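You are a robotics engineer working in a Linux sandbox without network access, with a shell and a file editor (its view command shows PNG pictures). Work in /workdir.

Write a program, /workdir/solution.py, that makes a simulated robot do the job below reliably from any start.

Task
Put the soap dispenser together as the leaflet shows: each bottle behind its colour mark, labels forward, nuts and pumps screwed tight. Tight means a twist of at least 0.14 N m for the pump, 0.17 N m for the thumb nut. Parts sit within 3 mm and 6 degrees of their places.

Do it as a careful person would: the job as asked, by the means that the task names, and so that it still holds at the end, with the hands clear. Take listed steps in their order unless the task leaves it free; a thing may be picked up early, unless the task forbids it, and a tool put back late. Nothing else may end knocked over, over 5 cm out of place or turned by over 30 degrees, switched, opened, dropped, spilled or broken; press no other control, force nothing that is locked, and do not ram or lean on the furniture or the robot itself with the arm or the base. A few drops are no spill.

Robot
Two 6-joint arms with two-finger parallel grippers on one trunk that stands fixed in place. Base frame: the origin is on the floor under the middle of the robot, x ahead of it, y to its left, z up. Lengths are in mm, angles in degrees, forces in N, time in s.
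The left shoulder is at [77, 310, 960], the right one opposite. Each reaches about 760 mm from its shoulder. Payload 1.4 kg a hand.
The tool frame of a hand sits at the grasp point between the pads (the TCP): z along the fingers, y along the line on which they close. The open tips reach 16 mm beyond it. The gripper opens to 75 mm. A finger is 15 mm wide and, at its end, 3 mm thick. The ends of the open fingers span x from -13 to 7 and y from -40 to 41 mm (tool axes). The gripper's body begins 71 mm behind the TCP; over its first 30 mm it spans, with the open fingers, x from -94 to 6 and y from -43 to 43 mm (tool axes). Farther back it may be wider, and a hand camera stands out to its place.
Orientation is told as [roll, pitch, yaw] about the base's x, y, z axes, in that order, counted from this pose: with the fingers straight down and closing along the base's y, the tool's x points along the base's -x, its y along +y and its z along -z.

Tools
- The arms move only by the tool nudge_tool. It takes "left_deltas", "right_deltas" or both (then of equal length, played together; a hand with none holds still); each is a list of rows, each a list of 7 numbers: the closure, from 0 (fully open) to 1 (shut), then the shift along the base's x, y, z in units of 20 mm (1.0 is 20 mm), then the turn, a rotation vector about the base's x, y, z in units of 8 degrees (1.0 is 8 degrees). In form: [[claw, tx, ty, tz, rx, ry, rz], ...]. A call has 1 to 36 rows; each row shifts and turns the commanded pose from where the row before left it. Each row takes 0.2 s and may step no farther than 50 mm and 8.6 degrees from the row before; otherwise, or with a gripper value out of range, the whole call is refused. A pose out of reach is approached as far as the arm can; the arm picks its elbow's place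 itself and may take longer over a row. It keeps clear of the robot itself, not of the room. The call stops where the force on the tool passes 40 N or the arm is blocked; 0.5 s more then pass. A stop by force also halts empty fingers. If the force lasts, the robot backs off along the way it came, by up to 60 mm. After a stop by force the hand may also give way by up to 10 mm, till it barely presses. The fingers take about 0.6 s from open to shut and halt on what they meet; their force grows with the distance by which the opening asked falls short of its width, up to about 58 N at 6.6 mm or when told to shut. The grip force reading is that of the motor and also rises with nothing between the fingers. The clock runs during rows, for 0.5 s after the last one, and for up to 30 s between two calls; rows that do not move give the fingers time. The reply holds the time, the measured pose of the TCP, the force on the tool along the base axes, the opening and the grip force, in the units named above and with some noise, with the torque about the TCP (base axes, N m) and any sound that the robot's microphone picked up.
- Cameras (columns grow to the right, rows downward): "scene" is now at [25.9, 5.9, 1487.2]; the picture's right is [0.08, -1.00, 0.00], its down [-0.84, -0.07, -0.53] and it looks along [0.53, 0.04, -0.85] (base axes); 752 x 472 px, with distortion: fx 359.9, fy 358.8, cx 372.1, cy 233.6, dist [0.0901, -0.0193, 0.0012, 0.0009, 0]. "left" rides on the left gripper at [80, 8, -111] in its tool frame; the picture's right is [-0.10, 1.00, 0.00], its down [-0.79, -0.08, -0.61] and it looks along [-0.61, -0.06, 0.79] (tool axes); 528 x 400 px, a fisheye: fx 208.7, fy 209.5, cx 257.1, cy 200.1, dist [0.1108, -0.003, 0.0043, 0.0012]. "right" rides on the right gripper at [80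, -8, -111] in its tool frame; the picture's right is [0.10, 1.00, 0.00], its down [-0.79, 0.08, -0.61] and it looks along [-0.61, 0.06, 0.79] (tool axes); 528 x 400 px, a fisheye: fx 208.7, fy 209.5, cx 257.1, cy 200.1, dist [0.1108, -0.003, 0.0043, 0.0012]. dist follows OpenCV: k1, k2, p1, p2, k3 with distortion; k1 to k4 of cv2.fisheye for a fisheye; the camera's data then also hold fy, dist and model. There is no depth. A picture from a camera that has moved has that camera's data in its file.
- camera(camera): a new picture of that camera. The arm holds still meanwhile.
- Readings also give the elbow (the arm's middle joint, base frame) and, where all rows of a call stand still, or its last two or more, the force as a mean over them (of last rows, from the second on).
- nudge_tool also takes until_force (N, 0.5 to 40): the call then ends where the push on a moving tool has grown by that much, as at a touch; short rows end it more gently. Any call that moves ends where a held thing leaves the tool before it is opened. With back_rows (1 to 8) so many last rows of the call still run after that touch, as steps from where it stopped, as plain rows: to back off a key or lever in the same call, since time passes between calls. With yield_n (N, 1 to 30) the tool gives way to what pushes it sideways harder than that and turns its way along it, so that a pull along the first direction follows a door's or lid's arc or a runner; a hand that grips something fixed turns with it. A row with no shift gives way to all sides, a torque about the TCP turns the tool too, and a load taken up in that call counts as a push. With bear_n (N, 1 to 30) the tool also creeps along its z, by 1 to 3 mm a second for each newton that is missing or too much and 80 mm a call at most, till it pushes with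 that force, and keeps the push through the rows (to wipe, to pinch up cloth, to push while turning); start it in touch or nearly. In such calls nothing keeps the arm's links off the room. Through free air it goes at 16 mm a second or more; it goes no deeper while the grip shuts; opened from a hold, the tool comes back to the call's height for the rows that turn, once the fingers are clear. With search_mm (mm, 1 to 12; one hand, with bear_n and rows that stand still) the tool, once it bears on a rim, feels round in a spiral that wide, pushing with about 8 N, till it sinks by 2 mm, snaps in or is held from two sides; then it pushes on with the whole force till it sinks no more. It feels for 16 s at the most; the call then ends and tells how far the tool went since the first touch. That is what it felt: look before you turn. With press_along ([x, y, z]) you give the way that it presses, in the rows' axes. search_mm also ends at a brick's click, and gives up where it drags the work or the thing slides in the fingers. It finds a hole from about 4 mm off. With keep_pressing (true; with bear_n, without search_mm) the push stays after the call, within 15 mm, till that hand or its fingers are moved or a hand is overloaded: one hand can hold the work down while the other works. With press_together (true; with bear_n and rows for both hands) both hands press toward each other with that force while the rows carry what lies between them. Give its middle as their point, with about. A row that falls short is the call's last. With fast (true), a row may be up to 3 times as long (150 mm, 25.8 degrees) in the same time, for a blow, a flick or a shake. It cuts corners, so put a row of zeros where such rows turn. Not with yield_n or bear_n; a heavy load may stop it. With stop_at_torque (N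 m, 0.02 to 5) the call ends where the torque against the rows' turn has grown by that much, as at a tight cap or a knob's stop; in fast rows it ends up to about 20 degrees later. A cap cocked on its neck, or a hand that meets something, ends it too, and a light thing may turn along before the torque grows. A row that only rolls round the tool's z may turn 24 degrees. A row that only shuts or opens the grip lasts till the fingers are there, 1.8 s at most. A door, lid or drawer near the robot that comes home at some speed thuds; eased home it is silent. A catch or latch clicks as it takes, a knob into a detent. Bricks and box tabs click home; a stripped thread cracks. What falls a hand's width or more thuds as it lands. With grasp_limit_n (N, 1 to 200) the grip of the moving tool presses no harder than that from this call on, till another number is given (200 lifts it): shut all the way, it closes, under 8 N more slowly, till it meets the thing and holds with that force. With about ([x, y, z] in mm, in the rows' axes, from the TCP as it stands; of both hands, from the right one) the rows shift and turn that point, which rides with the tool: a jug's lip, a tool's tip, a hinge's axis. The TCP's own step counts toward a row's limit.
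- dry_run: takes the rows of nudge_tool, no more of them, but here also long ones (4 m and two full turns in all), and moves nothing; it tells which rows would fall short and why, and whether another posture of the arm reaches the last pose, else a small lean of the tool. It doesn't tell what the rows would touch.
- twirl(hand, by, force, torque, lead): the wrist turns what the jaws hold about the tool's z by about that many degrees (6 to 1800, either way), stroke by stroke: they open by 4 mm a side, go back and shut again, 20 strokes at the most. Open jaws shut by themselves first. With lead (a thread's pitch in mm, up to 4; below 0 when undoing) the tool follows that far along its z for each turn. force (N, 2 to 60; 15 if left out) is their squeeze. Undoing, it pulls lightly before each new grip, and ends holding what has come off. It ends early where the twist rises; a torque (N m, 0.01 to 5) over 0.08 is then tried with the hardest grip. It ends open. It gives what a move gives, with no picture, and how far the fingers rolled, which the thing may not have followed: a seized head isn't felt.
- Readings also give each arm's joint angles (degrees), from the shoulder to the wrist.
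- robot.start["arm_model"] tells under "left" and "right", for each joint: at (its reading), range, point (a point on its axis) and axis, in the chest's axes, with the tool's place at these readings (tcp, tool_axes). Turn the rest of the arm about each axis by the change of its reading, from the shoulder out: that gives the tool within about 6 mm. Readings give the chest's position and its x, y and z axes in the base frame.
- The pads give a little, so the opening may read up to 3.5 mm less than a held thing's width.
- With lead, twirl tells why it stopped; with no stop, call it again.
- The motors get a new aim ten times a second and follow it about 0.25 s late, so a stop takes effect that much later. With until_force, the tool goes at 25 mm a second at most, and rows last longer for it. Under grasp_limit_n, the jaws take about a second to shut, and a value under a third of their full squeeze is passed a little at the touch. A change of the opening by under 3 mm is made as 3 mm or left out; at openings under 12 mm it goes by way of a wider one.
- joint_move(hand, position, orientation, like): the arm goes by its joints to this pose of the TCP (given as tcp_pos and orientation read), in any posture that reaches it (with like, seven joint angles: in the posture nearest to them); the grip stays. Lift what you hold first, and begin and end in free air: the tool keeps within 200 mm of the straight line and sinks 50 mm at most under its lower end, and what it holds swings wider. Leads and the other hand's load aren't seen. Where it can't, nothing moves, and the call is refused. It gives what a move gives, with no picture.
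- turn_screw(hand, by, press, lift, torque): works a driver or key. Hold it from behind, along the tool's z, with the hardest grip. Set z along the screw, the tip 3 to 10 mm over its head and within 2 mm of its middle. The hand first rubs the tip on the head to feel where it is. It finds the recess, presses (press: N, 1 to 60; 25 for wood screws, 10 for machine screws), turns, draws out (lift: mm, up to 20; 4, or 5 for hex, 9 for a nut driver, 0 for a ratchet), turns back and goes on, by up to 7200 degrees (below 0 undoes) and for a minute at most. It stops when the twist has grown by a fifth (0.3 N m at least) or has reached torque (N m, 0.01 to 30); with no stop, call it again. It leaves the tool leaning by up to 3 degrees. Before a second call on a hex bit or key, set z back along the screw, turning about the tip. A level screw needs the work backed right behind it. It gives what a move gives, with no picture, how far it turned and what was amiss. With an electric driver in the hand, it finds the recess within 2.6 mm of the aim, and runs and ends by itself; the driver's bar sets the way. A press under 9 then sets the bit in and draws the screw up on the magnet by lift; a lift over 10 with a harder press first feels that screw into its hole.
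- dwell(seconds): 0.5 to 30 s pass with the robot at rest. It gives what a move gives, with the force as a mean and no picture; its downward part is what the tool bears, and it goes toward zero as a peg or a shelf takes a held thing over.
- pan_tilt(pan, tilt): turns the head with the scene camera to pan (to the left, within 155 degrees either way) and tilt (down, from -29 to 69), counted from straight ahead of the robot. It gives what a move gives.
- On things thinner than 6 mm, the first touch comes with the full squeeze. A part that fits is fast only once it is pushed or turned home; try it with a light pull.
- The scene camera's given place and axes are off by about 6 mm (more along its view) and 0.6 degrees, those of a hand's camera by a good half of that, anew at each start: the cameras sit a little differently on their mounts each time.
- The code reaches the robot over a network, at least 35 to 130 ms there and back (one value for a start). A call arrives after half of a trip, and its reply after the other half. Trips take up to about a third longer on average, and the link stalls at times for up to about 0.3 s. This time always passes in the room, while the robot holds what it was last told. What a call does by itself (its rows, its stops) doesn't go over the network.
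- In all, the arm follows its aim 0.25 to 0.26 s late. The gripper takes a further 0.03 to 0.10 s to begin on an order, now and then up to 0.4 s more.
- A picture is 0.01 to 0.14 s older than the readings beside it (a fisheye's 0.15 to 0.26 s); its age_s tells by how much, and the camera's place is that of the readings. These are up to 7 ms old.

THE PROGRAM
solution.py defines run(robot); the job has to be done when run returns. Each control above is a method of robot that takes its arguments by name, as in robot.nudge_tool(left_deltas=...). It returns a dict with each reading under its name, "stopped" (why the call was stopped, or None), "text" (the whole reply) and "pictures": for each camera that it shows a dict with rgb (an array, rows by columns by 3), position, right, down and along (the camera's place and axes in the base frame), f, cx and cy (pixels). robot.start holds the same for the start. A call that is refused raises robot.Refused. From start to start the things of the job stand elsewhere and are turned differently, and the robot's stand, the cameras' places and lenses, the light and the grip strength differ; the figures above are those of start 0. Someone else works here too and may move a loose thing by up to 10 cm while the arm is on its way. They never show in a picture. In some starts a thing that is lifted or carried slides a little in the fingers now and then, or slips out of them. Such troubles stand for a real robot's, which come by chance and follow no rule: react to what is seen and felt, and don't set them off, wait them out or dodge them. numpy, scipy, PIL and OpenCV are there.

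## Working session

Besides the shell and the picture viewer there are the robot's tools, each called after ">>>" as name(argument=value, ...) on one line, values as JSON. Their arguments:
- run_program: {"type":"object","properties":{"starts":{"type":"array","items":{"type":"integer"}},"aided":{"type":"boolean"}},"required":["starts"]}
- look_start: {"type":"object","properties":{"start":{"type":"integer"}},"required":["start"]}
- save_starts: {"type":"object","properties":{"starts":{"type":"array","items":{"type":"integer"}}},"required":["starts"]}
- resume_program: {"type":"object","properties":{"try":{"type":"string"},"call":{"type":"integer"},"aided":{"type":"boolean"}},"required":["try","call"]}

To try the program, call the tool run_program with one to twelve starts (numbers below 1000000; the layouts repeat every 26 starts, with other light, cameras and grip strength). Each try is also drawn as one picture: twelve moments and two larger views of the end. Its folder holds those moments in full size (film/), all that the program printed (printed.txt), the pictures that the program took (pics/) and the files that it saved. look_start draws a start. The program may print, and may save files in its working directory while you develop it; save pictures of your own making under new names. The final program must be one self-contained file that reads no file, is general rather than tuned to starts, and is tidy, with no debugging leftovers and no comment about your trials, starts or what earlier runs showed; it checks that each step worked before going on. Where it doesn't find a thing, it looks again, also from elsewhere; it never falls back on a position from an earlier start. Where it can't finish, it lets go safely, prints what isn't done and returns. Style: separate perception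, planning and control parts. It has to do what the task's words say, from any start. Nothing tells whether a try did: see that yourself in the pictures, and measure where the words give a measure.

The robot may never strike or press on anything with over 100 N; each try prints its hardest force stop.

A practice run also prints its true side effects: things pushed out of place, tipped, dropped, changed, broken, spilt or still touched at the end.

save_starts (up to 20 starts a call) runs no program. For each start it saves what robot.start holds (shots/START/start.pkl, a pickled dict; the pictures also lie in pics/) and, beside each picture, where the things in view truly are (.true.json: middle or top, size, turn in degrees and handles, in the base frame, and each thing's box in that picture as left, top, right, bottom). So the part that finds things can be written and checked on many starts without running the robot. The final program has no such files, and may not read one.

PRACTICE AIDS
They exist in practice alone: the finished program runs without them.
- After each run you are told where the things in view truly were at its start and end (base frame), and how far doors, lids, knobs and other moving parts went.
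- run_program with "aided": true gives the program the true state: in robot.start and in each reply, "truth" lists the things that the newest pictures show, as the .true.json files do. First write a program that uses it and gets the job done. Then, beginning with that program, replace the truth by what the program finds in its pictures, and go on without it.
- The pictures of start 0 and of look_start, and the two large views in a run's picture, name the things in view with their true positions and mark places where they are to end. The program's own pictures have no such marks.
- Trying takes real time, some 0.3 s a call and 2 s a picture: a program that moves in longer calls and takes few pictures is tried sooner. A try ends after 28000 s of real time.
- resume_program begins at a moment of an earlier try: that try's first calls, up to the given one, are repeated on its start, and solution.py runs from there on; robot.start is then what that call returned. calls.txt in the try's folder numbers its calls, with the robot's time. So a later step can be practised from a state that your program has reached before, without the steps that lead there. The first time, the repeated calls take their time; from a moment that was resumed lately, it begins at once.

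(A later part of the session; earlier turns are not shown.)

```bash
cd /workdir && cat src/m5_finder.py
```

```text
# ==================================================================================================
# Perception: finding things and reading labels
# ==================================================================================================

FOUND = 0.5               # the least rating at which a thing counts as found
GONE, CONFIRMED = 0.32, 0.47      # the likeness below which a thing has gone, and above which it is surely there
WORK_AREA = ((180, -460), (660, 680))
LABEL_LINES = grid(np.linspace(-13, 13, 14), [-BOTTLE_HALF], [51.0, 57.7, 64.5])   # above, on and below the bold text
NOZZLE_TIP, NOZZLE_YAWS = grid([-1.5, 0, 1.5], [-23.5, -21, -18.5], [40.5]), np.arange(360)
Sighting = namedtuple("Sighting", "rating pose")

# The angles by which a fallen part may be tipped, and the turns about its own axis that put another side down.
STANCES = {"bottle": ((22, 45, 68, 90, 108), (0,)), "nut": (range(30, 181, 30), (0,)),
           "pump": ((25, 50, 75, 90, 105), (0, 90, 180, 270)),
           "plate": ((10, 20, 30, 45), (0, 90)), "pan": ((15, 30, 90, 165, 180), (0, 90))}
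STRAY = 165.0             # how far a part may have got from where it was last known to be
LOOSE, KEPT_VIEW_SPREAD = (4, 4, 4, 5, 5, 5), (1, 1, 1, 0.2, 0.2, 0.2)


def scan(views, spreads, shape, poses, shifts):
    """Try an outline at each pose with each shift. Returns each pose's best sighting, the best first."""
    sightings, everywhere = [], np.ones(np.max([view.free.shape for view in views], 0), np.uint8)
    for pose in poses:
        patches = carry(pose, shape.patches) + shifts[:, None]
        paint = np.mean([view.paint_share(shape.paint, patches) for view in views], 0)
        tried, scores = shifts[paint > 0.55], 0.2 * paint[paint > 0.55]
        if len(tried):
            for view, spread in zip(views, spreads):
                outline = view.outline(shape, pose, region=everywhere)
                if len(outline.points) > 5:
                    some = slice(None, None, 1 + len(outline.points) * len(views) // 130)
                    pixels = view.project(carry(pose, outline.points[some]) + tried[:, None])
                    scores += view.edge_score(pixels, outline.normals[some], outline.weights[some], spread) / len(views)
            sightings.append(Sighting(scores.max(), moved(*tried[scores.argmax()]) @ pose))
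    return best_first(sightings)


def best_first(sightings):
    return sorted(sightings, key=lambda sighting: -sighting.rating)


def alike(shape, a, b, shift, turn):
    return length(a[:3, 3] - b[:3, 3]) < shift and abs(wrap(heading(a) - heading(b), shape.period)) < turn


def ground(world, point):
    """The height of the board or the table under a point."""
    for name in world.shapes:
        if name.endswith("board") and (abs(carry(inverse(world.pose(name)), point)[:2]) - BOARD[:2]).max() < 8:
            return TABLE + BOARD[2]
    return TABLE


def is_over_holder(world, pose):
    return "holder" in world.shapes and (abs(carry(inverse(world.pose("holder")), pose[:3, 3])[:2]) < BASE[:2]).all()


def upright_sightings(world, view, shape, height):
    """Search the work area for an upright thing. Without a height, it stands on the ground."""
    low, high = np.array(WORK_AREA, float)
    step, size = 3 * view.pixel_size(np.r_[(low + high) / 2, TABLE + 40]), length(shape.rows[:, :2]).max()
    counts = np.ceil((high - low) / min(14 * step, 2 * size)).astype(int)
    half = (high - low) / counts / 2
    tiles = grid(*(np.linspace(a + h, b - h, count) for a, b, h, count in zip(low, high, half, counts)))
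    shifts = grid(*(np.linspace(-h, h, 2 + int(2 * h / step)) for h in half), [0])
    yaw_step = min(15.0, 1.7 * step / size / DEGREE)
    yaws = np.linspace(0, shape.period, int(np.ceil(shape.period / yaw_step)), endpoint=False)
    poses = [upright(x, y, height or ground(world, (x, y, TABLE)), yaw) for x, y in tiles for yaw in yaws]
    sightings = scan([view], [2], shape, poses, shifts)
    if height:
        return sightings
    return [Sighting(rating, grounded(world, view, pose)) for rating, pose in sightings[:200]]


def grounded(world, view, pose):
    """A pose slid along its line of sight to the height of the ground."""
    ray = pose[:3, 3] - view.pose[:3, 3]
    return moved(*ray * (ground(world, pose[:3, 3]) - pose[2, 3]) / ray[2]) @ pose


def is_vacant(world, name, pose):
    """Whether no other thing of some height is known to stand where this pose would put a thing."""
    if name.endswith("board"):
        others = [other for other in world.shapes if other.endswith("board") and other != name]
        return all(length(world.pose(other)[:2, 3] - pose[:2, 3]) > 2 * BOARD[0] for other in others)
    patches = carry(pose, THINGS[name][0].patches)
    if name in NUTS and "orange bottle" in world.shapes:      # its neck looks much like a nut
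        if length(patches - carry(world.pose("orange bottle"), (0, 0, BOTTLE_TOP))).mean() < 22:
            return False
    return all(shape.gap(carry(inverse(other), patches)).mean() > 2 for shape, other in world.solids(name))


def find(world, view, name, refuted):
    """Look for an upright thing in a picture, and believe the best sighting. Returns whether there was one.

    The first height is the likeliest. Poses at which a closer look did not show it come last.
    """
    view.pose = world.pose(view.camera)
    (shape, heights), poses = THINGS[name], []
    for rank, height in enumerate(heights):
        distinct = []
        for _, pose in upright_sightings(world, view, shape, height):
            if not any(alike(shape, pose, other, 14, 25) for other in distinct) and is_vacant(world, name, pose):
                distinct.append(pose)
                if len(distinct) == 6:
                    break
        poses += [(0.8 ** rank, pose) for pose in distinct]
    best = Sighting(0.0, None)
    for odds, pose in poses:
        trial = world.copy()
        trial.put(name, pose, spread_on_plane(8, 6 if shape.period > 1 else 0), None, shape)
        quality, share, _ = trial.adjust(view, name)
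        paint = view.paint_share(shape.paint, carry(trial.pose(name), shape.patches))
        rating = quality * min(1.0, 0.4 + share) * min(1.0, 0.3 + paint)
        if rating > FOUND and is_vacant(world, name, trial.pose(name)):
            rating *= odds * 0.5 ** any(alike(shape, trial.pose(name), other, 12, 15) for other in refuted)
            best = max(best, Sighting(rating, trial.pose(name)), key=lambda sighting: sighting.rating)
    if best.pose is not None:
        world.put(name, best.pose, spread_on_plane(10, 6 if shape.period > 1 else 0), None, shape)
        world.adjust(view, name)
        if name in PARTS and best.pose[2, 3] < TABLE + 1:         # it may stand on a board that has been missed
            world.loosen(name, (6, 6, 6, 0, 0, 0))
    view.pose = world.pose(view.camera)
    return best.pose is not None


def likeness(world, view, name, match):
    """How much a picture looks like a thing where that is believed to be, by its outline and its paint."""
    shape = world.shapes[name]
    paint = view.paint_share(shape.paint, carry(world.pose(name), shape.patches))
    return (match.quality + match.weakest) / 2 + 0.1 * (paint - 0.5)


def spreads_for(views, point, slack):
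    """So many millimetres at a point, as whole pixels of each view."""
    return [int(np.clip(round(slack / view.pixel_size(point)), 1, 5)) for view in views]


def stray_sightings(world, views, name, place):
    """Search round a place for a part in any stance, on the ground or on top of other things."""
    shape, (tips, spins) = THINGS[name][0], STANCES[family(name)]
    size = length(shape.points - shape.middle).max()
    step = np.clip(size / 5, 4, 10)
    yaws = np.arange(0, 360, min(30, 1.4 * step / size / DEGREE))
    stances = [turned(z=yaw) for yaw in yaws[yaws < shape.period]]
    stances += [turned(z=yaw) @ turned(x=tip) @ turned(z=spin) for tip in tips for spin in spins for yaw in yaws]
    stances = [stance @ moved(*-shape.middle) for stance in stances]
    stances = [moved(z=-carry(stance, shape.points)[:, 2].min()) @ stance for stance in stances]
    across = np.arange(-STRAY / 3, STRAY / 3, step)
    shifts, sightings = grid(across, across, np.arange(0, 136, 9)), []
    for tile in grid([-1, 0, 1], [-1, 0, 1], [0]) * STRAY * 2 / 3 + (*place[:2], TABLE):
        gaps = [other.gap(carry(inverse(pose), tile + shifts)) for other, pose in world.solids(name)]
        sightings += scan(views, spreads_for(views, tile, step / 2), shape, [moved(*tile) @ stance for stance in stances],
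                          shifts[np.min([shifts[:, 2], *gaps], 0) < 14])
    return best_first(sightings)


def climbed(views, shape, sighting):
    """A sighting made better by ever smaller turns and shifts."""
    levers = np.array([length(np.cross(shape.points - shape.middle, axis)).mean() for axis in AXES])
    for slack in (4.5, 4.5, 3, 3, 2):
        turns = [np.zeros(3), *(sense * turn for turn in np.diag(slack / levers / DEGREE) for sense in (-1, 1))]
        poses = [sighting.pose @ about(shape.middle, turned(*turn)) for turn in turns]
        spreads = spreads_for(views, sighting.pose[:3, 3], slack)
        sighting = (scan(views, spreads, shape, poses, slack * grid(*[[-1, 0, 1]] * 3)) or [sighting])[0]
    return sighting


def laid_flat(world, shape, pose):
    """A pose turned so that the part's axis is upright or level, and let down onto the ground."""
    axis, middle = np.cross(AXES[2], pose[:3, 2]), carry(pose, shape.middle)
    tip = np.arctan2(length(axis), pose[2, 2]) / DEGREE
    pose = about(middle, turned(*-wrap(tip, 90) * axis / (length(axis) + 1e-9))) @ pose
    lowest = pose[2, 3] if tip < 45 else carry(pose, shape.rows[:, :3])[:, 2].min()
    return moved(z=ground(world, middle) - lowest) @ pose


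def fitted(world, views, name, pose, spread, bonus=0.0):
    """A part's pose fitted to pictures that were taken earlier, rated by how much they look like it."""
    trial, likenesses, shares = world.copy(), [], []
    trial.put(name, pose, spread, None, THINGS[name][0])
    for view in map(copy.copy, views * 2):
        trial.put(view.camera, view.pose, KEPT_VIEW_SPREAD)
        match = trial.adjust(view, name)
        likenesses.append(likeness(trial, view, name, match))
        shares.append(match.share)
    last = slice(len(views), None)
    return Sighting(np.dot(likenesses[last], shares[last]) / (sum(shares[last]) + 0.3) + bonus, trial.pose(name))


def find_stray(world, views, name, place):
    """The best sighting, in several pictures, of a part that has fallen or been moved near a place.

    Lying flat on the ground is likelier than any other stance, and counts for a little more.
    """
    shape, solids = THINGS[name][0], world.solids(name)
    landmarks = shape.points if shape.period > 1 else shape.middle + np.outer((-25, 25), AXES[2])

    def likeliest(sightings, count, slack):
        """The best ones that differ from each other and that rest on something without passing through it."""
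        chosen = []
        for sighting in best_first(sightings):
            marks = carry(sighting.pose, landmarks)
            if (len(chosen) < count and all(length(marks - other).mean() > 2 * slack for other, _ in chosen)
                    and -slack < clearance(carry(sighting.pose, shape.points), solids) < slack + 5
                    and is_vacant(world, name, sighting.pose)):
                chosen.append((marks, sighting))
        return [sighting for _, sighting in chosen]

    sightings = [climbed(views, shape, sighting) for sighting in likeliest(stray_sightings(world, views, name, place), 50, 9)]
    sightings = [fitted(world, views, name, pose, LOOSE) for _, pose in likeliest(sightings, 8, 6)]
    poses = [pose for _, pose in likeliest(sightings, 3, 6)]
    if poses and shape.period == 1:       # a small round part looks much the same in every stance
        stances = [turned(), turned(x=180), *(turned(z=yaw) @ turned(x=90) for yaw in range(0, 360, 20))]
        poses += [frame(stance[:3, :3], carry(poses[0], shape.middle)) @ moved(*-shape.middle) for stance in stances]
    bonus = 0.06 if shape.period == 1 else 0.02
    sightings += [fitted(world, views, name, laid_flat(world, shape, pose), spread_on_plane(3, 6), bonus) for pose in poses]
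    sightings = likeliest(sightings, 1, 5)
    if name == "pan" and sightings and sightings[0].pose[2, 2] < 0:       # only its ribs tell which side is up
        sightings.append(fitted(world, views, name, sightings[0].pose @ about((0, 0, 9.6), turned(x=180)), LOOSE, 0.2))
    if name in world.nodes:               # it may not have moved at all
        sightings.append(fitted(world, views, name, world.pose(name), LOOSE))
    return best_first([*sightings, Sighting(0.0, None)])[0]


def follow_slide(world, view, name):
    """Allow for a held part having slid down or swung between the pads, if that fits clearly better."""
    hand, shape = world.parent(name), world.shapes[name]
    down = -world.pose(hand)[2, :3] * (1, 0, 1)
    lever = world.pose(name, hand)[:3, 3] - (0, 0, 9)
    ways = np.array([[*down / max(length(down), 0.1), 0, 0, 0], [*np.cross(AXES[1], lever) * DEGREE, *AXES[1]]])

    def supposing(amounts, spread):
        trial = world.copy()
        trial.displace(name, np.dot(amounts, ways), spread * ways)
        return trial

    def glance(amounts):
        outline = view.outline(shape, supposing(amounts, 0).pose(name))
        return view.edge_score(outline.pixels, outline.normals, outline.weights, 1) if len(outline.points) else 0

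    def rating(amounts, spread):
        trial = supposing(amounts, spread)
        match = trial.adjust(view, name)
        rated = likeness(trial, view, name, match) * match.share ** 0.3 - 0.002 * length(np.array(amounts))
        view.pose = world.pose(view.camera)
        return rated

    guesses = sorted(grid([0, 3, 6, 9, 12], np.arange(-12, 13, 4)), key=glance)[-4:]
    best, amounts = max((rating(amounts, 2.5), tuple(amounts)) for amounts in [(0, 0), *guesses])
    if best > rating((0, 0), 0.5) + 0.015:
        world.displace(name, np.dot(amounts, ways), 2.5 * ways)
    else:
        world.displace(name, 0, 0.5 * ways)


def label_pixels(view, side, others):
    """Where a bottle's side would show its text, and at how many pixels a millimetre (0 if it is hidden)."""
    points = carry(side, LABEL_LINES)
    pixels = view.project(points)
    if (carry(inverse(side), view.pose[:3, 3])[1] > -BOTTLE_HALF - 10 or not view.free[view.index(pixels)].all()
            or not view.unhidden(points, others).all()):
        return None, 0.0
    pixels = pixels.reshape(-1, 3, 2)
    along, across = pixels[-1, 1] - pixels[0, 1], pixels[7, 2] - pixels[7, 0]
    return pixels, abs(np.linalg.det([along, across])) / max(length(along), 12) / 13.5


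def label_evidence(world, view, name):
    """For each of a bottle's four sides, the log odds that this picture shows the label there."""
    evidence = np.zeros(4)
    for k in range(4):
        pixels, sharpness = label_pixels(view, world.pose(name) @ turned(z=90 * k), world.solids(name))
        if sharpness > 0.2:
            tones = view.sample(view.tones[..., 0], pixels)
            contrast = np.sort((tones[:, 0] + tones[:, 2]) / 2 - tones[:, 1])[3:-3].mean()
            evidence[k] = np.clip((contrast - min(0.25, 0.65 * (sharpness - 0.1))) / 0.03, -5, 5)
    return evidence


def label_odds(evidence):
    odds = np.exp(evidence - evidence.max())
    return odds / odds.sum()


def nozzle_evidence(world, view, name):
    """For each yaw in the holder, how much of a pump's nozzle would then lie on black in this picture."""
    pose = world.pose(name) @ turned(z=-heading(world.pose(name, "holder")))
    return view.paint_share("black", np.array([carry(pose @ turned(z=yaw), NOZZLE_TIP) for yaw in NOZZLE_YAWS]))


def nozzle_yaw(evidence, believed):
    """The yaw with the most evidence round it. Those near the believed one count for more."""
    near = np.exp(-(wrap(NOZZLE_YAWS[:, None] - NOZZLE_YAWS) / 8) ** 2)
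    return NOZZLE_YAWS[np.argmax(near @ evidence / near.sum(1) + 0.13 * (abs(wrap(NOZZLE_YAWS - believed)) < 20))]


class Watch:
    """Takes the pictures, and keeps the world and what is known of the labels up to date."""

    def __init__(self, robot, world):
        self.robot, self.world = robot, world
        self.labels = {name: np.zeros(4) for name in MARKS}
        self.refuted, self.suspects = {name: [] for name in THINGS}, set()
        self.strays = []          # parts that have left the place where they were last known to be
        self.fixed = set()        # parts that can no longer leave the holder
        self.blanks = {hand: world.copy().view(robot.start["pictures"][hand], hand) for hand in SIDE}

    def picture(self, camera):
        return self.world.view(self.robot.camera(camera=camera)["pictures"][camera], camera)

    def imagine(self, hand, tool):
        """The view that a hand's camera would have from a tool pose."""
        view = copy.copy(self.blanks[hand])
        view.tool, view.pose = tool, tool @ self.world.pose(hand + " camera", hand)
        return view

    def learn(self, view):
        """Learn from a picture. Returns the things that it confirms, and those that have gone from their places."""
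        world = self.world
        before = world.state.copy(), world.covariance.copy()
        matches = world.observe(view)
        standing = [match for name, match in matches.items() if world.parent(name) not in SIDE and match.share > 0.15]
        if standing and np.mean([match.quality for match in standing]) < 0.55:
            world.state, world.covariance = before
            world.doubt_camera(view.camera)
            matches = world.observe(view)
        likenesses = {name: likeness(world, view, name, match) for name, match in matches.items()}
        gone = [name for name in matches if matches[name].share > 0.3 and likenesses[name] < GONE]
        if gone:
            world.state, world.covariance = before
            world.observe(view, gone)
        confirmed = [name for name in matches if matches[name].share > 0.15 and likenesses[name] > CONFIRMED]
        for name in MARKS.keys() & confirmed:
            weight = 0.5 if view.camera == "scene camera" else 1.0
            self.labels[name] = np.clip(self.labels[name] + weight * label_evidence(world, view, name), -8, 8)
        return confirmed, gone

    def see(self, hand, *expected):
        """Look with a hand's camera. The expected things must not have gone. Returns the things confirmed."""
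        view, held = self.picture(hand), self.world.held(hand)
        if held:
            follow_slide(self.world, view, held)
        confirmed, gone = self.learn(view)
        for name in expected:
            if name in gone:
                if self.world.parent(name) not in SIDE:
                    self.suspects.add(name)
                    self.refuted[name].append(self.world.pose(name))
                raise Trouble(f"the {name} is not where it was")
        return confirmed

    def search(self, view, name):
        """Find a thing anew that stands upright."""
        world = self.world
        if not find(world, view, name, self.refuted[name]):
            return
        if name in MARKS:
            self.labels[name] = np.zeros(4)
        if name.endswith("board"):
            for part in world.shapes.keys() & PARTS:
                if world.pose(part)[2, 3] < ground(world, world.pose(part)[:3, 3]) - 4:
                    world.forget(part)
        if name in PUMPS and "pump board" in world.shapes:
            pose = upright(*world.pose(name)[:3, 3], heading(world.pose("pump board")))
            world.put(name, pose, spread_on_plane(6, 3))
            world.adjust(view, name)

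    def search_stray(self, views, name, place):
        """Find a part anew that may lie anyhow near a place. Returns whether it was there."""
        world = self.world
        rating, pose = find_stray(world, views, name, place)
        if rating < CONFIRMED:
            return False
        parent = "holder" if is_over_holder(world, pose) else None
        world.put(name, inverse(world.pose(parent)) @ pose, (2, 2, 1.5, 2, 2, 2), parent, THINGS[name][0])
        if name in MARKS:
            self.labels[name] = np.zeros(4)
        return True

    def lose(self, name):
        """Stop believing that a thing is where it was."""
        self.world.put(name, self.world.pose(name), np.zeros(6))
        self.world.forget(name)
        if name in PARTS:
            self.strays.append(name)

    def survey(self):
        """Check everything with the head camera, and search for what is missing, except for the strays."""
        world, view = self.world, self.picture("scene")
        gone = self.suspects.union(self.learn(view)[1]) & world.shapes.keys() - self.fixed
        for name in THINGS:
            if name in gone and world.parent(name) not in gone:
                self.lose(name)
        self.suspects.clear()
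        for name in THINGS:
            if name not in world.shapes and name not in self.strays:
                self.search(view, name)
        self.learn(view)
```

```bash
cd /workdir && cat src/m6_plan.py src/m7_arm.py
```

```text
# ==================================================================================================
# Planning: grasps, routes, views and the holder's place
# ==================================================================================================

FINGER_SECTIONS = ((16, -6, 2.5), (6, -14, 4), (-4, -22, 5.5), (-14, -31, 7), (-21, -38, 10), (-28, -46, 13),
                   (-36, -57, 16), (-44, -70, 20), (-52, -94, 22), (-64, -94, 25))    # z, least x and thickness
CAMERA_CORNERS = ((88, -103), (103, -117), (90, -132), (75, -118))                    # x and z
CRUISE = 910.0            # at this height an empty hand passes over any part, wherever that has got to
FULL_OPENING = 75.0
STEEPEST = 66.0           # the most that a hand leans

# How a kind of part is handled. A grip is a point and a yaw in the part's frame, and a lean to the
# side. The pads bear so far beyond the TCP. The hand lines up so far above the grip, lifts the part
# by so much, and opens so wide to take it and to let it go. With a slant, it comes and goes from behind.
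Kind = namedtuple("Kind", "grips tilts pad width force above lift opening slant", defaults=[0])
KINDS = {
    "holder": Kind([((0, ROW - 27, 30), yaw, 0) for yaw in (0, 180)]
                   + [((x, ROW, 30), yaw, 0) for x in (-PITCH / 2, PITCH / 2) for yaw in (90, 270)],
                   range(0, 31, 10), 8, 5.0, 200, 20, 22, 23),
    "bottle": Kind([((0, 0, 105), yaw, 0) for yaw in range(0, 360, 15)], range(0, 41, 8), 6, 21.6, 30, 28, 35, 40),
    "plate": Kind([((0, 0, 2), yaw, 0) for yaw in (0, 180)], range(0, 41, 5), 11, 42.0, 40, 16, 40, 55),
    "nut": Kind([((0, 0, 11.5), yaw, 0) for yaw in range(0, 360, 30)], range(0, 41, 10), 9, 24.0, 40, 18, 40, 42),
    "pump": Kind([((0, 0, 13), yaw, 0) for yaw in (90, 270, 75, 105, 255, 285)], range(10, 46, 5),
                 10, 29.6, 35, 25, 72, 46),
    "pan": Kind([((0, 0, 12.5), yaw, side) for side in (0, -16, 16) for yaw in (0, 180)], range(-10, 31, 10),
                12, 40.0, 25, 22, 40, 48)}


def all_round(heights, step):
    return [((0, 0, z), yaw, 0) for z in heights for yaw in range(0, 360, step)]


def either_way(least, most):
    return [sense * tilt for tilt in range(least, most + 1, 10) for sense in (-1, 1)]


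# More ways to take a part, for when it has fallen or stands awkwardly.
RESCUES = {
    "bottle": [Kind(all_round((35, 70), 90), either_way(20, 140), 6, 2 * BOTTLE_HALF, 25, 42, 45, 70),
               KINDS["bottle"]._replace(grips=all_round((106,), 15), tilts=either_way(0, 90), lift=45)],
    "plate": [KINDS["plate"]._replace(grips=[((x, 0, 2.5), yaw, 0) for x in range(-72, 73, 24) for yaw in (0, 180)],
                                      tilts=either_way(0, 60), pad=14),
              Kind([((x, 0, 2), yaw, 0) for x in (-PITCH / 2, PITCH / 2) for yaw in (90, 270)],      # through two holes
                   either_way(0, 40), 14, 35.0, 40, 16, 40, 48)],
    "nut": [KINDS["nut"]._replace(grips=all_round((10,), 10), tilts=either_way(0, 180), above=22, opening=38),
            KINDS["nut"]._replace(grips=all_round((11.5,), 10), tilts=(44, 48, 52), pad=13, opening=36, slant=1),
            Kind([((0, 0, 10), yaw, side) for yaw in range(0, 360, 15) for side in (-20, 20)],
                 (-20, 0, 20, 40, 160, 180, 200, 220), 13, 24.0, 40, 22, 40, 34),
            Kind([((0, 0, NUT_TOP / 2), yaw, side) for yaw in (0, 180) for side in (70, 90, 110)],      # by its faces
                 either_way(0, 180), 11, NUT_TOP, 30, 24, 40, 30)],
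    "pump": [KINDS["pump"]._replace(grips=all_round((12,), 15), tilts=either_way(20, 110), above=30, opening=58)],
    "pan": [KINDS["pan"]._replace(grips=[((x, 0, 10), yaw, 0) for x in (0, -30, 30) for yaw in (0, 180)],
                                  tilts=either_way(0, 60), opening=56)]}
PAN_RUB = KINDS["pan"]._replace(pad=16, opening=14)

# A screwed part's pitch, its height in the holder when tight, and how much higher its thread starts. It is turned
# by a grip so far up, pressed so far down in the first stroke, and in steps no larger than the chunk near the end.
# For the way back the open hand rises by so much.
Thread = namedtuple("Thread", "pitch seat start grip pad tilts press chunk rise")
THREADS = {"nut": Thread(1.0, POST_TOP + PLATE[2], 5.5, 11.5, 9, (0, 10, 20), 1, 18, 0),
           "pump": Thread(3.3, 109.7, 6.8, 15, 12, (10, 15, 20), 6, 13, 38)}

Way = namedtuple("Way", "seat poses cost")    # where a part is to end, and the poses that lead there
# A take's grasp is the tool's pose in the part's frame; the pads turn the part square as they shut.
Take = namedtuple("Take", "rating hand kind grasp square")
Plan = namedtuple("Plan", Take._fields + ("way",))
Strokes = namedtuple("Strokes", "hand tilt first last")


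def kind_of(name):
    return KINDS[family(name)]


def finger_points(opening):
    return np.array([(x, side * (opening / 2 + out), z) for z, least, thick in FINGER_SECTIONS for side in (-1, 1)
                     for x in np.linspace(least, 8, 2 + (8 - least) // 14)
                     for out in (0, np.interp(x, (least - 1, -6), (min(thick, 3 - z / 6), thick)))])


def hand_points(opening):
    """Points on the fingers, the gripper's body, the camera's rod and the camera, in the tool frame."""
    return np.vstack([finger_points(opening), grid(np.linspace(-94, 6, 9), np.linspace(-45, 45, 7), [-71, -86, -101, -140]),
                      grid([0, 15, 30, 45, 60], [-10, 10], [-114]),
                      [(x, y, z) for x, z in CAMERA_CORNERS for y in (-20, 0, 20)]])


def comfort(world, hand, tools, points, solids, margin=1.0):
    """How well an arm can take these tool poses: 0 at best, minus infinity if out of reach or blocked.

    The hand has to keep this margin, except for the fingertips, which may graze what lies under them.
    """
    steepest = np.arccos(min(1.0, *(-tool[2, 2] for tool in tools))) / DEGREE
    if steepest > STEEPEST:
        return -np.inf
    room = 15.0
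    for tool in tools:
        room = min(room, joint_room(world.motor_joints(hand, tool)))
        if room < 2:
            return -np.inf
    at_tips = points[:, 2] > -20
    body, tips = (clearance(np.vstack([carry(tool, some) for tool in tools]) + (0, 0, graze), solids)
                  for some, graze in ((points[~at_tips], 0), (points[at_tips], 4)))
    if body < margin or tips < -2.5:
        return -np.inf
    return room - 15 + min(body - 15, 0) + 2 * min(tips - 3, 0) - 0.5 * max(steepest - 45, 0)


def grasp_pose(point, yaw, tilt, pad, side=0.0):
    """The tool pose that has its pads, so far beyond the TCP, on this point.

    The fingers close along y turned by the yaw. They tilt about that line, which is level unless they lean to the side.
    """
    return upright(*point, yaw) @ turned(x=side) @ turned(y=-tilt) @ DOWN @ moved(z=-pad)


def way_up(tool, kind):
    """The direction in which open fingers leave a part without sweeping across it."""
    up = AXES[2] - tool[2, 1] * tool[:3, 1] - kind.slant * tool[:3, 2]
    return up / (length(up) + 1e-9)


def work_area(world):
    """A function that tells how far points lie outside the holder, the boards and the table between them."""
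    corners = [carry(world.pose(name), grid([-1, 1], [-1, 1], [0]) * (BASE if name == "holder" else BOARD))[:, :2]
               for name in world.shapes if name not in PARTS]
    hull = cv2.convexHull(np.vstack(corners).astype(np.float32))[:, 0]
    sides = np.roll(hull, -1, 0) - hull
    outward = sides[:, ::-1] * (1, -1) / length(sides)[:, None]
    return lambda points: (points[..., :2] @ outward.T - (hull * outward).sum(1)).max(-1)


def overhang(beyond, tool, points):
    """The cost of a hand reaching low over the edge of the work area, where unknown things stand."""
    points = carry(tool, points)
    return 0.15 * max(0, beyond(points[points[:, 2] < tool[2, 3] + 60]).max())


def takes(world, name, kinds, margin=1.0, failed=()):
    """The grasps by which a hand can get at a part, the best first. Tool poses that have failed count for less.

    The shutting fingers may scrape what the part lies on, but must not meet anything beside it.
    """
    pose, solids, others, beyond, found = world.pose(name), world.solids(), world.solids(name), work_area(world), []
    floor = (-np.inf, -np.inf, max(TABLE, carry(pose, world.shapes[name].points)[:, 2].min()) + 3)
    for kind in kinds:
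        points, height = hand_points(kind.opening), max(kind.lift, kind.above + 15)
        swept = np.vstack([finger_points(opening) for opening in np.linspace(kind.width, kind.opening, 3)])
        for (point, yaw, side), tilt, hand in itertools.product(kind.grips, kind.tilts, SIDE):
            askew = wrap(side, 90)
            grasp, square = (grasp_pose(point, yaw, tilt, kind.pad, turn) for turn in (side, side - askew))
            tool = pose @ grasp
            tools = [moved(*way_up(tool, kind) * height * share) @ tool for share in (1, 0.5, 0)]
            rating = comfort(world, hand, tools, points, solids, margin)
            gap = clearance(np.maximum(carry(tool, swept), floor), others) if rating > -np.inf else 0
            if gap > 1:
                rating -= 0.15 * lean(pose @ square) + 55 * abs((pose @ square)[2, 1]) + abs(askew)
                rating -= overhang(beyond, tool, points) + 0.3 * abs(point[0]) * (name in PARTS) + 2 * max(0, 3 - gap)
                rating -= sum(10 for other in failed if length(carry(other, points) - carry(tool, points)).mean() < 30)
                found.append(Take(rating, hand, kind, grasp, square))
    return sorted(found, key=lambda take: -take.rating)


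def choose_grasp(world, name, ways, kinds, margin, failed):
    """The take and the way that suit both the place where a part is and where it is to go, or None."""
    others, beyond, best, plan = world.solids(name), work_area(world), -np.inf, None
    ways = [way for way in ways if name == "holder" or clearance(carry(way.poses[0], world.shapes[name].points), others) > 6]
    for take in takes(world, name, kinds, margin, failed):
        points = hand_points(take.kind.opening)
        for way in ways:
            if take.rating - way.cost > best + 1:
                tools = [pose @ take.square for pose in way.poses]
                total = take.rating - way.cost + comfort(world, take.hand, tools, points, others)
                if total > best and total - overhang(beyond, tools[-1], points) > best:
                    best, plan = total - overhang(beyond, tools[-1], points), Plan(*take, way)
    return plan


def resting_ways(world, name):
    """Ways down to free places: upright or, as a stopgap, lying with its top to the side or toward the robot."""
    shape, here, beyond = world.shapes[name], world.pose(name)[:3, 3], work_area(world)
    others, free = world.solids(name), []
    hand = min(SIDE, key=lambda hand: length(here - shoulder(hand)))

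    def effort(spot):
        room = clearance(spot + grid([-40, 0, 40], [-40, 0, 40], [78]), others)
        return (0.02 * length(spot - here) + 0.03 * abs(length(spot[:2] - shoulder(hand)[:2]) - 330)
                + 0.3 * max(0, GOOD_CLEARANCE - room))

    places = grid(np.arange(200, 560, 20), np.arange(-400, 640, 20), [TABLE])
    for spot in sorted(places[beyond(places) < -25], key=effort):
        if len(free) < 10 and all(length(spot - other) > 45 for other in free):
            around = spot + grid([-22, 22], [-22, 22], [0])
            levels = {ground(world, point) for point in around}
            if len(levels) == 1 and clearance(around + (0, 0, max(levels) - TABLE + 12), others) > 11:
                free.append(spot)
    stances = [(yaw, 0, 0, 0.0) for yaw in range(0, 360, 20) if name not in PUMPS]          # yaw, tip, spin and cost
    if name in (*MARKS, *NUTS, *PUMPS):
        stances += [(yaw, 90, spin, 60 + abs(abs(yaw) - 45) / 3) for yaw in range(-120, 121, 20) for spin in (0, 90, 180, 270)]
    if name in NUTS:
        stances += [(yaw, 180, spin, 140.0) for yaw in (-45, 45) for spin in (0, 90, 180, 270)]
    ways, efforts, points = [], [(spot, effort(spot)) for spot in free], hand_points(kind_of(name).opening)
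    for (spot, fare), (yaw, tip, spin, cost) in itertools.product(efforts, stances):
        yaw += bearing(hand, spot)
        pose = upright(*spot[:2], 0, yaw) @ turned(y=-tip) @ turned(z=spin) @ moved(*-shape.middle)
        pose = moved(z=ground(world, spot) - carry(pose, shape.points)[:, 2].min()) @ pose
        if tip and name in NUTS:          # a tilted hand has to take it from there
            cost -= comfort(world, hand, [grasp_pose(carry(pose, shape.middle) + (0, 0, 2), yaw, 50, 11)], points, others, 8)
        if cost < np.inf and clearance(carry(moved(z=12) @ pose, shape.points), others) > 11:
            ways.append(Way(pose, [moved(z=45) @ pose, pose], cost + fare))
    return sorted(ways, key=lambda way: way.cost)


def choose_strokes(world, name):
    """The hand, tilt and range of yaws that give the longest strokes round a screwed part."""
    thread, others = THREADS[family(name)], world.solids(name)
    middle, points = world.pose(name)[:3, 3], hand_points(kind_of(name).opening)
    heights = (middle[2] + thread.grip + max(thread.rise, 20), TABLE + thread.seat + thread.grip)
    best, strokes = 0.0, None
    for hand in SIDE:
        for tilt in thread.tilts:
            run = []
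            for yaw in bearing(hand, middle) + np.arange(-130, 131, 5):
                tools = [grasp_pose((*middle[:2], z), yaw, tilt, thread.pad) for z in heights]
                run = run + [yaw] if comfort(world, hand, tools, points, others) > -22 else []
                if run and run[-1] - run[0] - 1.5 * tilt > best:
                    best, strokes = run[-1] - run[0] - 1.5 * tilt, Strokes(hand, tilt, run[-1], run[0])
    if strokes is None:
        raise Trouble(f"no hand can turn the {name}")
    return strokes


def to_polar(hand, pose):
    """A tool pose as radius, bearing and height about the shoulder, and yaw against that bearing, pitch and roll."""
    (roll, pitch, yaw), way = orientation(pose), bearing(hand, pose[:3, 3])
    return np.array([length(pose[:2, 3] - shoulder(hand)[:2]), way, pose[2, 3], wrap(yaw - way), pitch, roll])


def from_polar(hand, polar):
    radius, way, z, yaw, pitch, roll = polar
    return (upright(*shoulder(hand)[:2], z, way) @ upright(radius, 0, 0, yaw)
            @ turned(y=pitch) @ turned(x=roll) @ DOWN)


def polar_line(a, b, step):
    span = max(length(np.r_[b[0] - a[0], (b[1] - a[1]) * 7, b[2] - a[2]]), 4 * abs(b[3:] - a[3:]).max())
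    return [a + (b - a) * share for share in eased(1 + int(span / step))]


def parking_pose(hand):
    return from_polar(hand, (290, 62 * SIDE[hand], 985, 0, -12, 0))


def plan_route(world, hand, goal):
    """Tool poses, one for each row, that lead up from where the hand is, across, and down to the goal."""
    held, points = world.held(hand), hand_points(world.openings[hand])
    if held:
        points = np.vstack([points, carry(world.pose(held, hand), world.shapes[held].points)])
    solids = world.solids(held)
    ends = [to_polar(hand, world.pose(hand)), to_polar(hand, goal)]
    needed = min(1.5, joint_room(world.joints[hand]) - 1)

    def reachable(polar):
        return joint_room(world.motor_joints(hand, from_polar(hand, polar))) > needed

    def raised(polar, z):
        while polar[2] + 1 < z and reachable(polar + min(10, z - polar[2]) * np.eye(6)[2]):
            polar = polar + min(10, z - polar[2]) * np.eye(6)[2]
        return polar

    def rate(stops):
        line = stops[:1] + [polar for a, b in zip(stops, stops[1:]) for polar in polar_line(a, b, 14)]
        if not all(map(reachable, line[1:-1])):
            return -np.inf
        return clearance(np.vstack([carry(from_polar(hand, polar), points) for polar in line]), solids)

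    lowest = max(ends[0][2], ends[1][2])
    levels = [(z, raised(ends[0], z), raised(ends[1], z)) for z in lowest + np.arange(0, max(20, 1030 - lowest), 20)]
    enough = min(GOOD_CLEARANCE, *(rate([end]) for end in levels[-1][1:])) - 2
    if length(goal[:2, 3] - world.pose(hand)[:2, 3]) > 50:
        levels.sort(key=lambda level: max(0, CRUISE - level[0]))

    def choices():
        for _, a, b in levels:
            yield [a, b]
        chance = np.random.default_rng(0)
        for _ in range(600):
            z, a, b = levels[chance.integers(len(levels))]
            middle = a + (b - a) * chance.uniform(0, 1, 6)
            middle += chance.uniform((-110, -15, 0, 0, -15, -15), (30, 15, 0, 0, 15, 15))
            middle[2] = z
            yield [a, middle, b]

    best, stops = -np.inf, None
    for count, choice in enumerate(choices()):
        rating = rate(choice)
        if rating > best + 1:
            best, stops = rating, choice
        if best > max(enough - count / 25, min(3, enough)):
            break
    if best < min(3, enough):
        raise Trouble(f"there is no clear way for the {hand} arm")
    stops = [ends[0], *stops, ends[1]]
    return [from_polar(hand, polar) for a, b in zip(stops, stops[1:]) if abs(a - b).max() > 0.01
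            for polar in polar_line(a, b, 22)]


def viewing_pose(hand, point, tilt, spin):
    """A tool pose at this point, with the fingers tilted away from the shoulder and spun about their length."""
    return upright(*point, bearing(hand, point)) @ turned(y=-tilt) @ turned(z=spin) @ DOWN


def choose_view(watch, hand, place, worth):
    """The tool pose near a place whose view is worth most. It stays on the near side of the farthest part."""
    world = watch.world
    farthest = max(pose[0, 3] for _, pose in world.solids())
    points = grid(place[0] + np.arange(-160, 81, 60), place[1] + np.arange(-140, 141, 70), [880, 940])
    tools = [viewing_pose(hand, point, tilt, spin) for point in points[points[:, 0] < farthest]
             for tilt in (0, 20) for spin in (0, -50, 50, -100, 100)]
    tools = [tool for tool in tools if joint_room(joints_at(hand, tool)) > 10]
    worths = np.array([worth(watch.imagine(hand, tool)) for tool in tools])
    for i in np.argsort(-worths, kind="stable"):
        if worths[i] > 0 and clearance(carry(tools[i], hand_points(FULL_OPENING)), world.solids()) > 22:
            return tools[i]
    return None


def spots(places, points):
    """Where points of the holder would lie for each of many places (x, y, yaw)."""
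    cos, sin = np.cos(places[:, 2:] * DEGREE), np.sin(places[:, 2:] * DEGREE)
    x, y = np.transpose(points)
    return np.stack([places[:, :1] + cos * x - sin * y, places[:, 1:2] + sin * x + cos * y], -1)


def reach_margin(places):
    """By how much each place of the holder is within reach of both arms.

    The left arm has to turn upright over the necks and studs. The right arm has to reach them with
    its hand tilted, and it holds the plate best where that points at its shoulder.
    """
    row = spots(places, grid([-POST, -PITCH, 0, PITCH, POST], [ROW]))
    rays = row - shoulder("right")[:2]
    left, right = length(row - shoulder("left")[:2]), length(rays)
    askew = abs(wrap(np.arctan2(rays[:, 2, 1], rays[:, 2, 0]) / DEGREE - places[:, 2], 180))
    return np.min([560 - right[:, 1:4].max(1), 590 - right.max(1), 595 - askew - right[:, 2],
                   450 - left[:, 1:4].max(1), 490 - left.max(1), left.min(1) - 220], 0)


def choose_holder_place(world):
    """The nearest pose of the holder that both arms reach well, on the free table between the boards."""
    pose = world.pose("holder")
    here = np.array([*pose[:2, 3], heading(pose)])
    rim = np.vstack([grid(np.linspace(-1, 1, 9), [-1, 1]), grid([-1, 1], [-0.5, 0, 0.5])]) * BASE[:2]
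    others = [name for name in world.shapes if name != "holder" and world.parent(name) is None]

    def gaps(places):
        points = np.pad(spots(places, rim).reshape(-1, 2), ((0, 0), (0, 1)))
        each = [world.shapes[name].gap(carry(inverse(world.pose(name)), points) * (1, 1, 0) + (0, 0, 4))
                for name in others]
        return np.min(each, 0).reshape(len(places), -1).min(1)

    places = here + grid(np.arange(-200, 101, 10), np.arange(-140, 141, 10), np.arange(-90, 91, 6))
    effort = length(places[:, :2] - here[:2]) + 2 * abs(places[:, 2] - here[2])
    ratings = np.minimum(reach_margin(places), 15) - 0.03 * effort
    ratings[work_area(world)(spots(places, rim)).max(1) > 15] = -np.inf
    tight = min(8, gaps(here[None])[0] - 2)
    for some in np.array_split(places[np.argsort(-ratings)[:np.isfinite(ratings).sum()]], 200):
        free = gaps(some) > 12
        for share in (0.2, 0.4, 0.6, 0.8):
            free &= gaps(here + (some - here) * share) > tight
        if free.any():
            x, y, yaw = some[free.argmax()]
            return upright(x, y, TABLE, yaw)
    return pose


# ==================================================================================================
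# Control: one arm
# ==================================================================================================

TRAVEL_STEP = np.array([4.0, 4, 4, 6, 6, 8])      # degrees of each joint in one row
BACKSWING = np.array([0.9, 0.9, 0.9, 0.9, 1.2, 1.2])
FRICTION = np.array([[-0.38, -1.2, -0.85, -0.7, -0.65, -0.57], [0.38, 1.0, 0.7, 0.55, 0.6, 0.57]])


def joint_line(start, end):
    count = max(2, int(np.ceil((abs(end - start) / TRAVEL_STEP).max())))
    return [start + (end - start) * share for share in eased(count)]


def straight_line(start, end, step):
    span = max(length(end[:3, 3] - start[:3, 3]), 2.5 * length(turn_vector(inverse(start) @ end)))
    return [blend(start, end, share) for share in eased(max(2, int(np.ceil(span / step))))]


class Arm:
    """One arm. It is sent to true poses; the world model turns them into motor angles.

    A joint stops short of its command by its friction, so each command leads by what that joint
    was last seen to trail in that direction.
    """

    def __init__(self, robot, world, hand):
        self.robot, self.world, self.hand = robot, world, hand
        self.reply = robot.start
        self.command = read_pose(robot.start, hand)
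        self.aim = self.joints.copy()
        self.way = np.ones(6)
        self.trail, self.unloaded_trail = FRICTION.copy(), FRICTION.copy()
        self.closure = 0.0

    @property
    def joints(self):
        return self.world.joints[self.hand]

    @property
    def pose(self):
        return self.world.pose(self.hand)

    @property
    def opening(self):
        return self.reply[self.hand + "_gripper_width"]

    @property
    def twist(self):
        """The torque (N m) against a clockwise turn about the vertical."""
        return self.reply[self.hand + "_wrist_torque"][2]

    def _send(self, commands, rest, play, **options):
        """Play commanded joint angles, one row each unless a step is too long for a row."""
        rows = []
        for joints in commands:
            pose = tool_at(self.hand, np.clip(joints, LOWEST - 1, HIGHEST + 1))
            shift, turn = pose[:3, 3] - self.command[:3, 3], turn_vector(pose @ inverse(self.command))
            count = 1 + int(max(length(shift) / 49, length(turn) / 8.5))
            shift, turn = np.round(shift / count, 1), np.round(turn / count, 2)     # as the robot rounds them
            rows += [[self.closure, *(shift / 20).tolist(), *(turn / 8).tolist()]] * count
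            self.command = frame(rotation(count * turn) @ self.command[:3, :3], self.command[:3, 3] + count * shift)
        rows += [[self.closure] + [0.0] * 6] * rest
        for first in range(0, len(rows), 36):
            self._read(self.robot.nudge_tool(**{self.hand + "_deltas": rows[first:first + 36]}, **options), play)

    def _read(self, reply, play):
        self.reply, reading = reply, read_pose(reply, self.hand)
        self.world.arm_moved(self.hand, joints_at(self.hand, reading), play, self.opening)
        if reply["stopped"]:
            self.command, self.aim = reading, self.joints.copy()
            raise Trouble(f"the {self.hand} arm was stopped: {reply['stopped']}")

    def _restate_command(self):
        """Rows are relative. If the free arm is farther off than friction explains, name the commanded pose."""
        off = joints_at(self.hand, self.command) - self.joints
        if max((FRICTION[0] - off).max(), (off - FRICTION[1]).max()) > 0.8:
            with contextlib.suppress(self.robot.Refused):
                self._read(self.robot.joint_move(hand=self.hand, position=self.command[:3, 3].tolist(),
                                                 orientation=orientation(self.command).tolist(),
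                                                 like=list(self.reply[self.hand + "_joint angles"])),
                           self.world.play[self.hand])

    def _follow(self, path, free):
        """Go through these motor angles. In free air, learn from where the joints end."""
        play, commands, run = self.world.play[self.hand], [], np.zeros(6)
        for joints in path:
            onward = (joints - self.aim) * self.way
            step = self.way * np.where(onward > -0.1, np.maximum(onward, 0), onward)
            run = np.where(step * self.way < 0, 0, run) + abs(step)
            self.way = np.where(step * self.way < 0, -self.way, self.way)
            self.aim = self.aim + step
            play = np.clip(play + step / 0.2, -1, 1)
            commands.append(self.aim + self.trail[(self.way > 0).astype(int), range(6)])
        self._send(commands, 2 + free, play)
        if free and self.closure < 1:
            self._restate_command()
        if free:
            lag = np.clip(self.aim - self.joints, -1, 1)
            self.trail[(self.way > 0).astype(int), range(6)] += 0.6 * (run > 0.6) * lag
            self.trail = np.clip(self.trail, FRICTION - 1.6, FRICTION + 1.6)

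    def _motor_joints(self, pose, play=np.zeros(6)):
        joints = self.world.motor_joints(self.hand, pose, play)
        if joint_room(joints) < min(-2, joint_room(self.joints) - 2):
            raise Trouble(f"a pose is out of the {self.hand} arm's reach")
        return joints

    def move(self, poses, free=True):
        self._follow([self._motor_joints(pose) for pose in poses], free)

    def slide(self, start, end, step=5.0, free=True):
        self.move(straight_line(start, end, step), free)

    def withdraw(self, shift):
        """Move by this shift, or as much of it as is within reach."""
        poses = [self.pose, *straight_line(self.pose, moved(*shift) @ self.pose, 9.0)]
        rooms = [joint_room(self.world.motor_joints(self.hand, pose)) for pose in poses[1:]]
        poses = poses[:1 + (np.minimum.accumulate(rooms) > 0).sum()]
        self.move(poses[1:], free=self.closure < 1)

    def settle(self, pose):
        """Come to a pose from a little above it, with every joint moving, so that none is left stuck."""
        way = self._motor_joints(pose) - self.world.motor_joints(self.hand, moved(z=12) @ pose)
        way = np.where(abs(way) > 0.25, np.sign(way), (1, 1, 1, 1, -1, 1)) * np.maximum(abs(way), BACKSWING)
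        end = self._motor_joints(pose, np.sign(way))
        self._follow(joint_line(self.aim, end - way) + [end - way * share for share in np.linspace(1, 0, 5)], True)

    def relax(self):
        """Stop pushing on what the hand touches."""
        slack = self.joints + FRICTION.mean(0)
        self._send(joint_line(joints_at(self.hand, self.command), slack), 2, self.world.play[self.hand])
        self.aim = self.joints.copy()

    def open(self, opening):
        closure = float(np.clip(1 - opening / FULL_OPENING, 0, 1))
        if closure != self.closure:
            if self.closure == 1:
                self.trail = self.unloaded_trail.copy()
            self.closure = closure
            self._send([], 3, self.world.play[self.hand])

    def shut(self, force):
        self.closure, self.unloaded_trail = 1.0, self.trail.copy()
        self._send([], 3, self.world.play[self.hand], grasp_limit_n=force)
```

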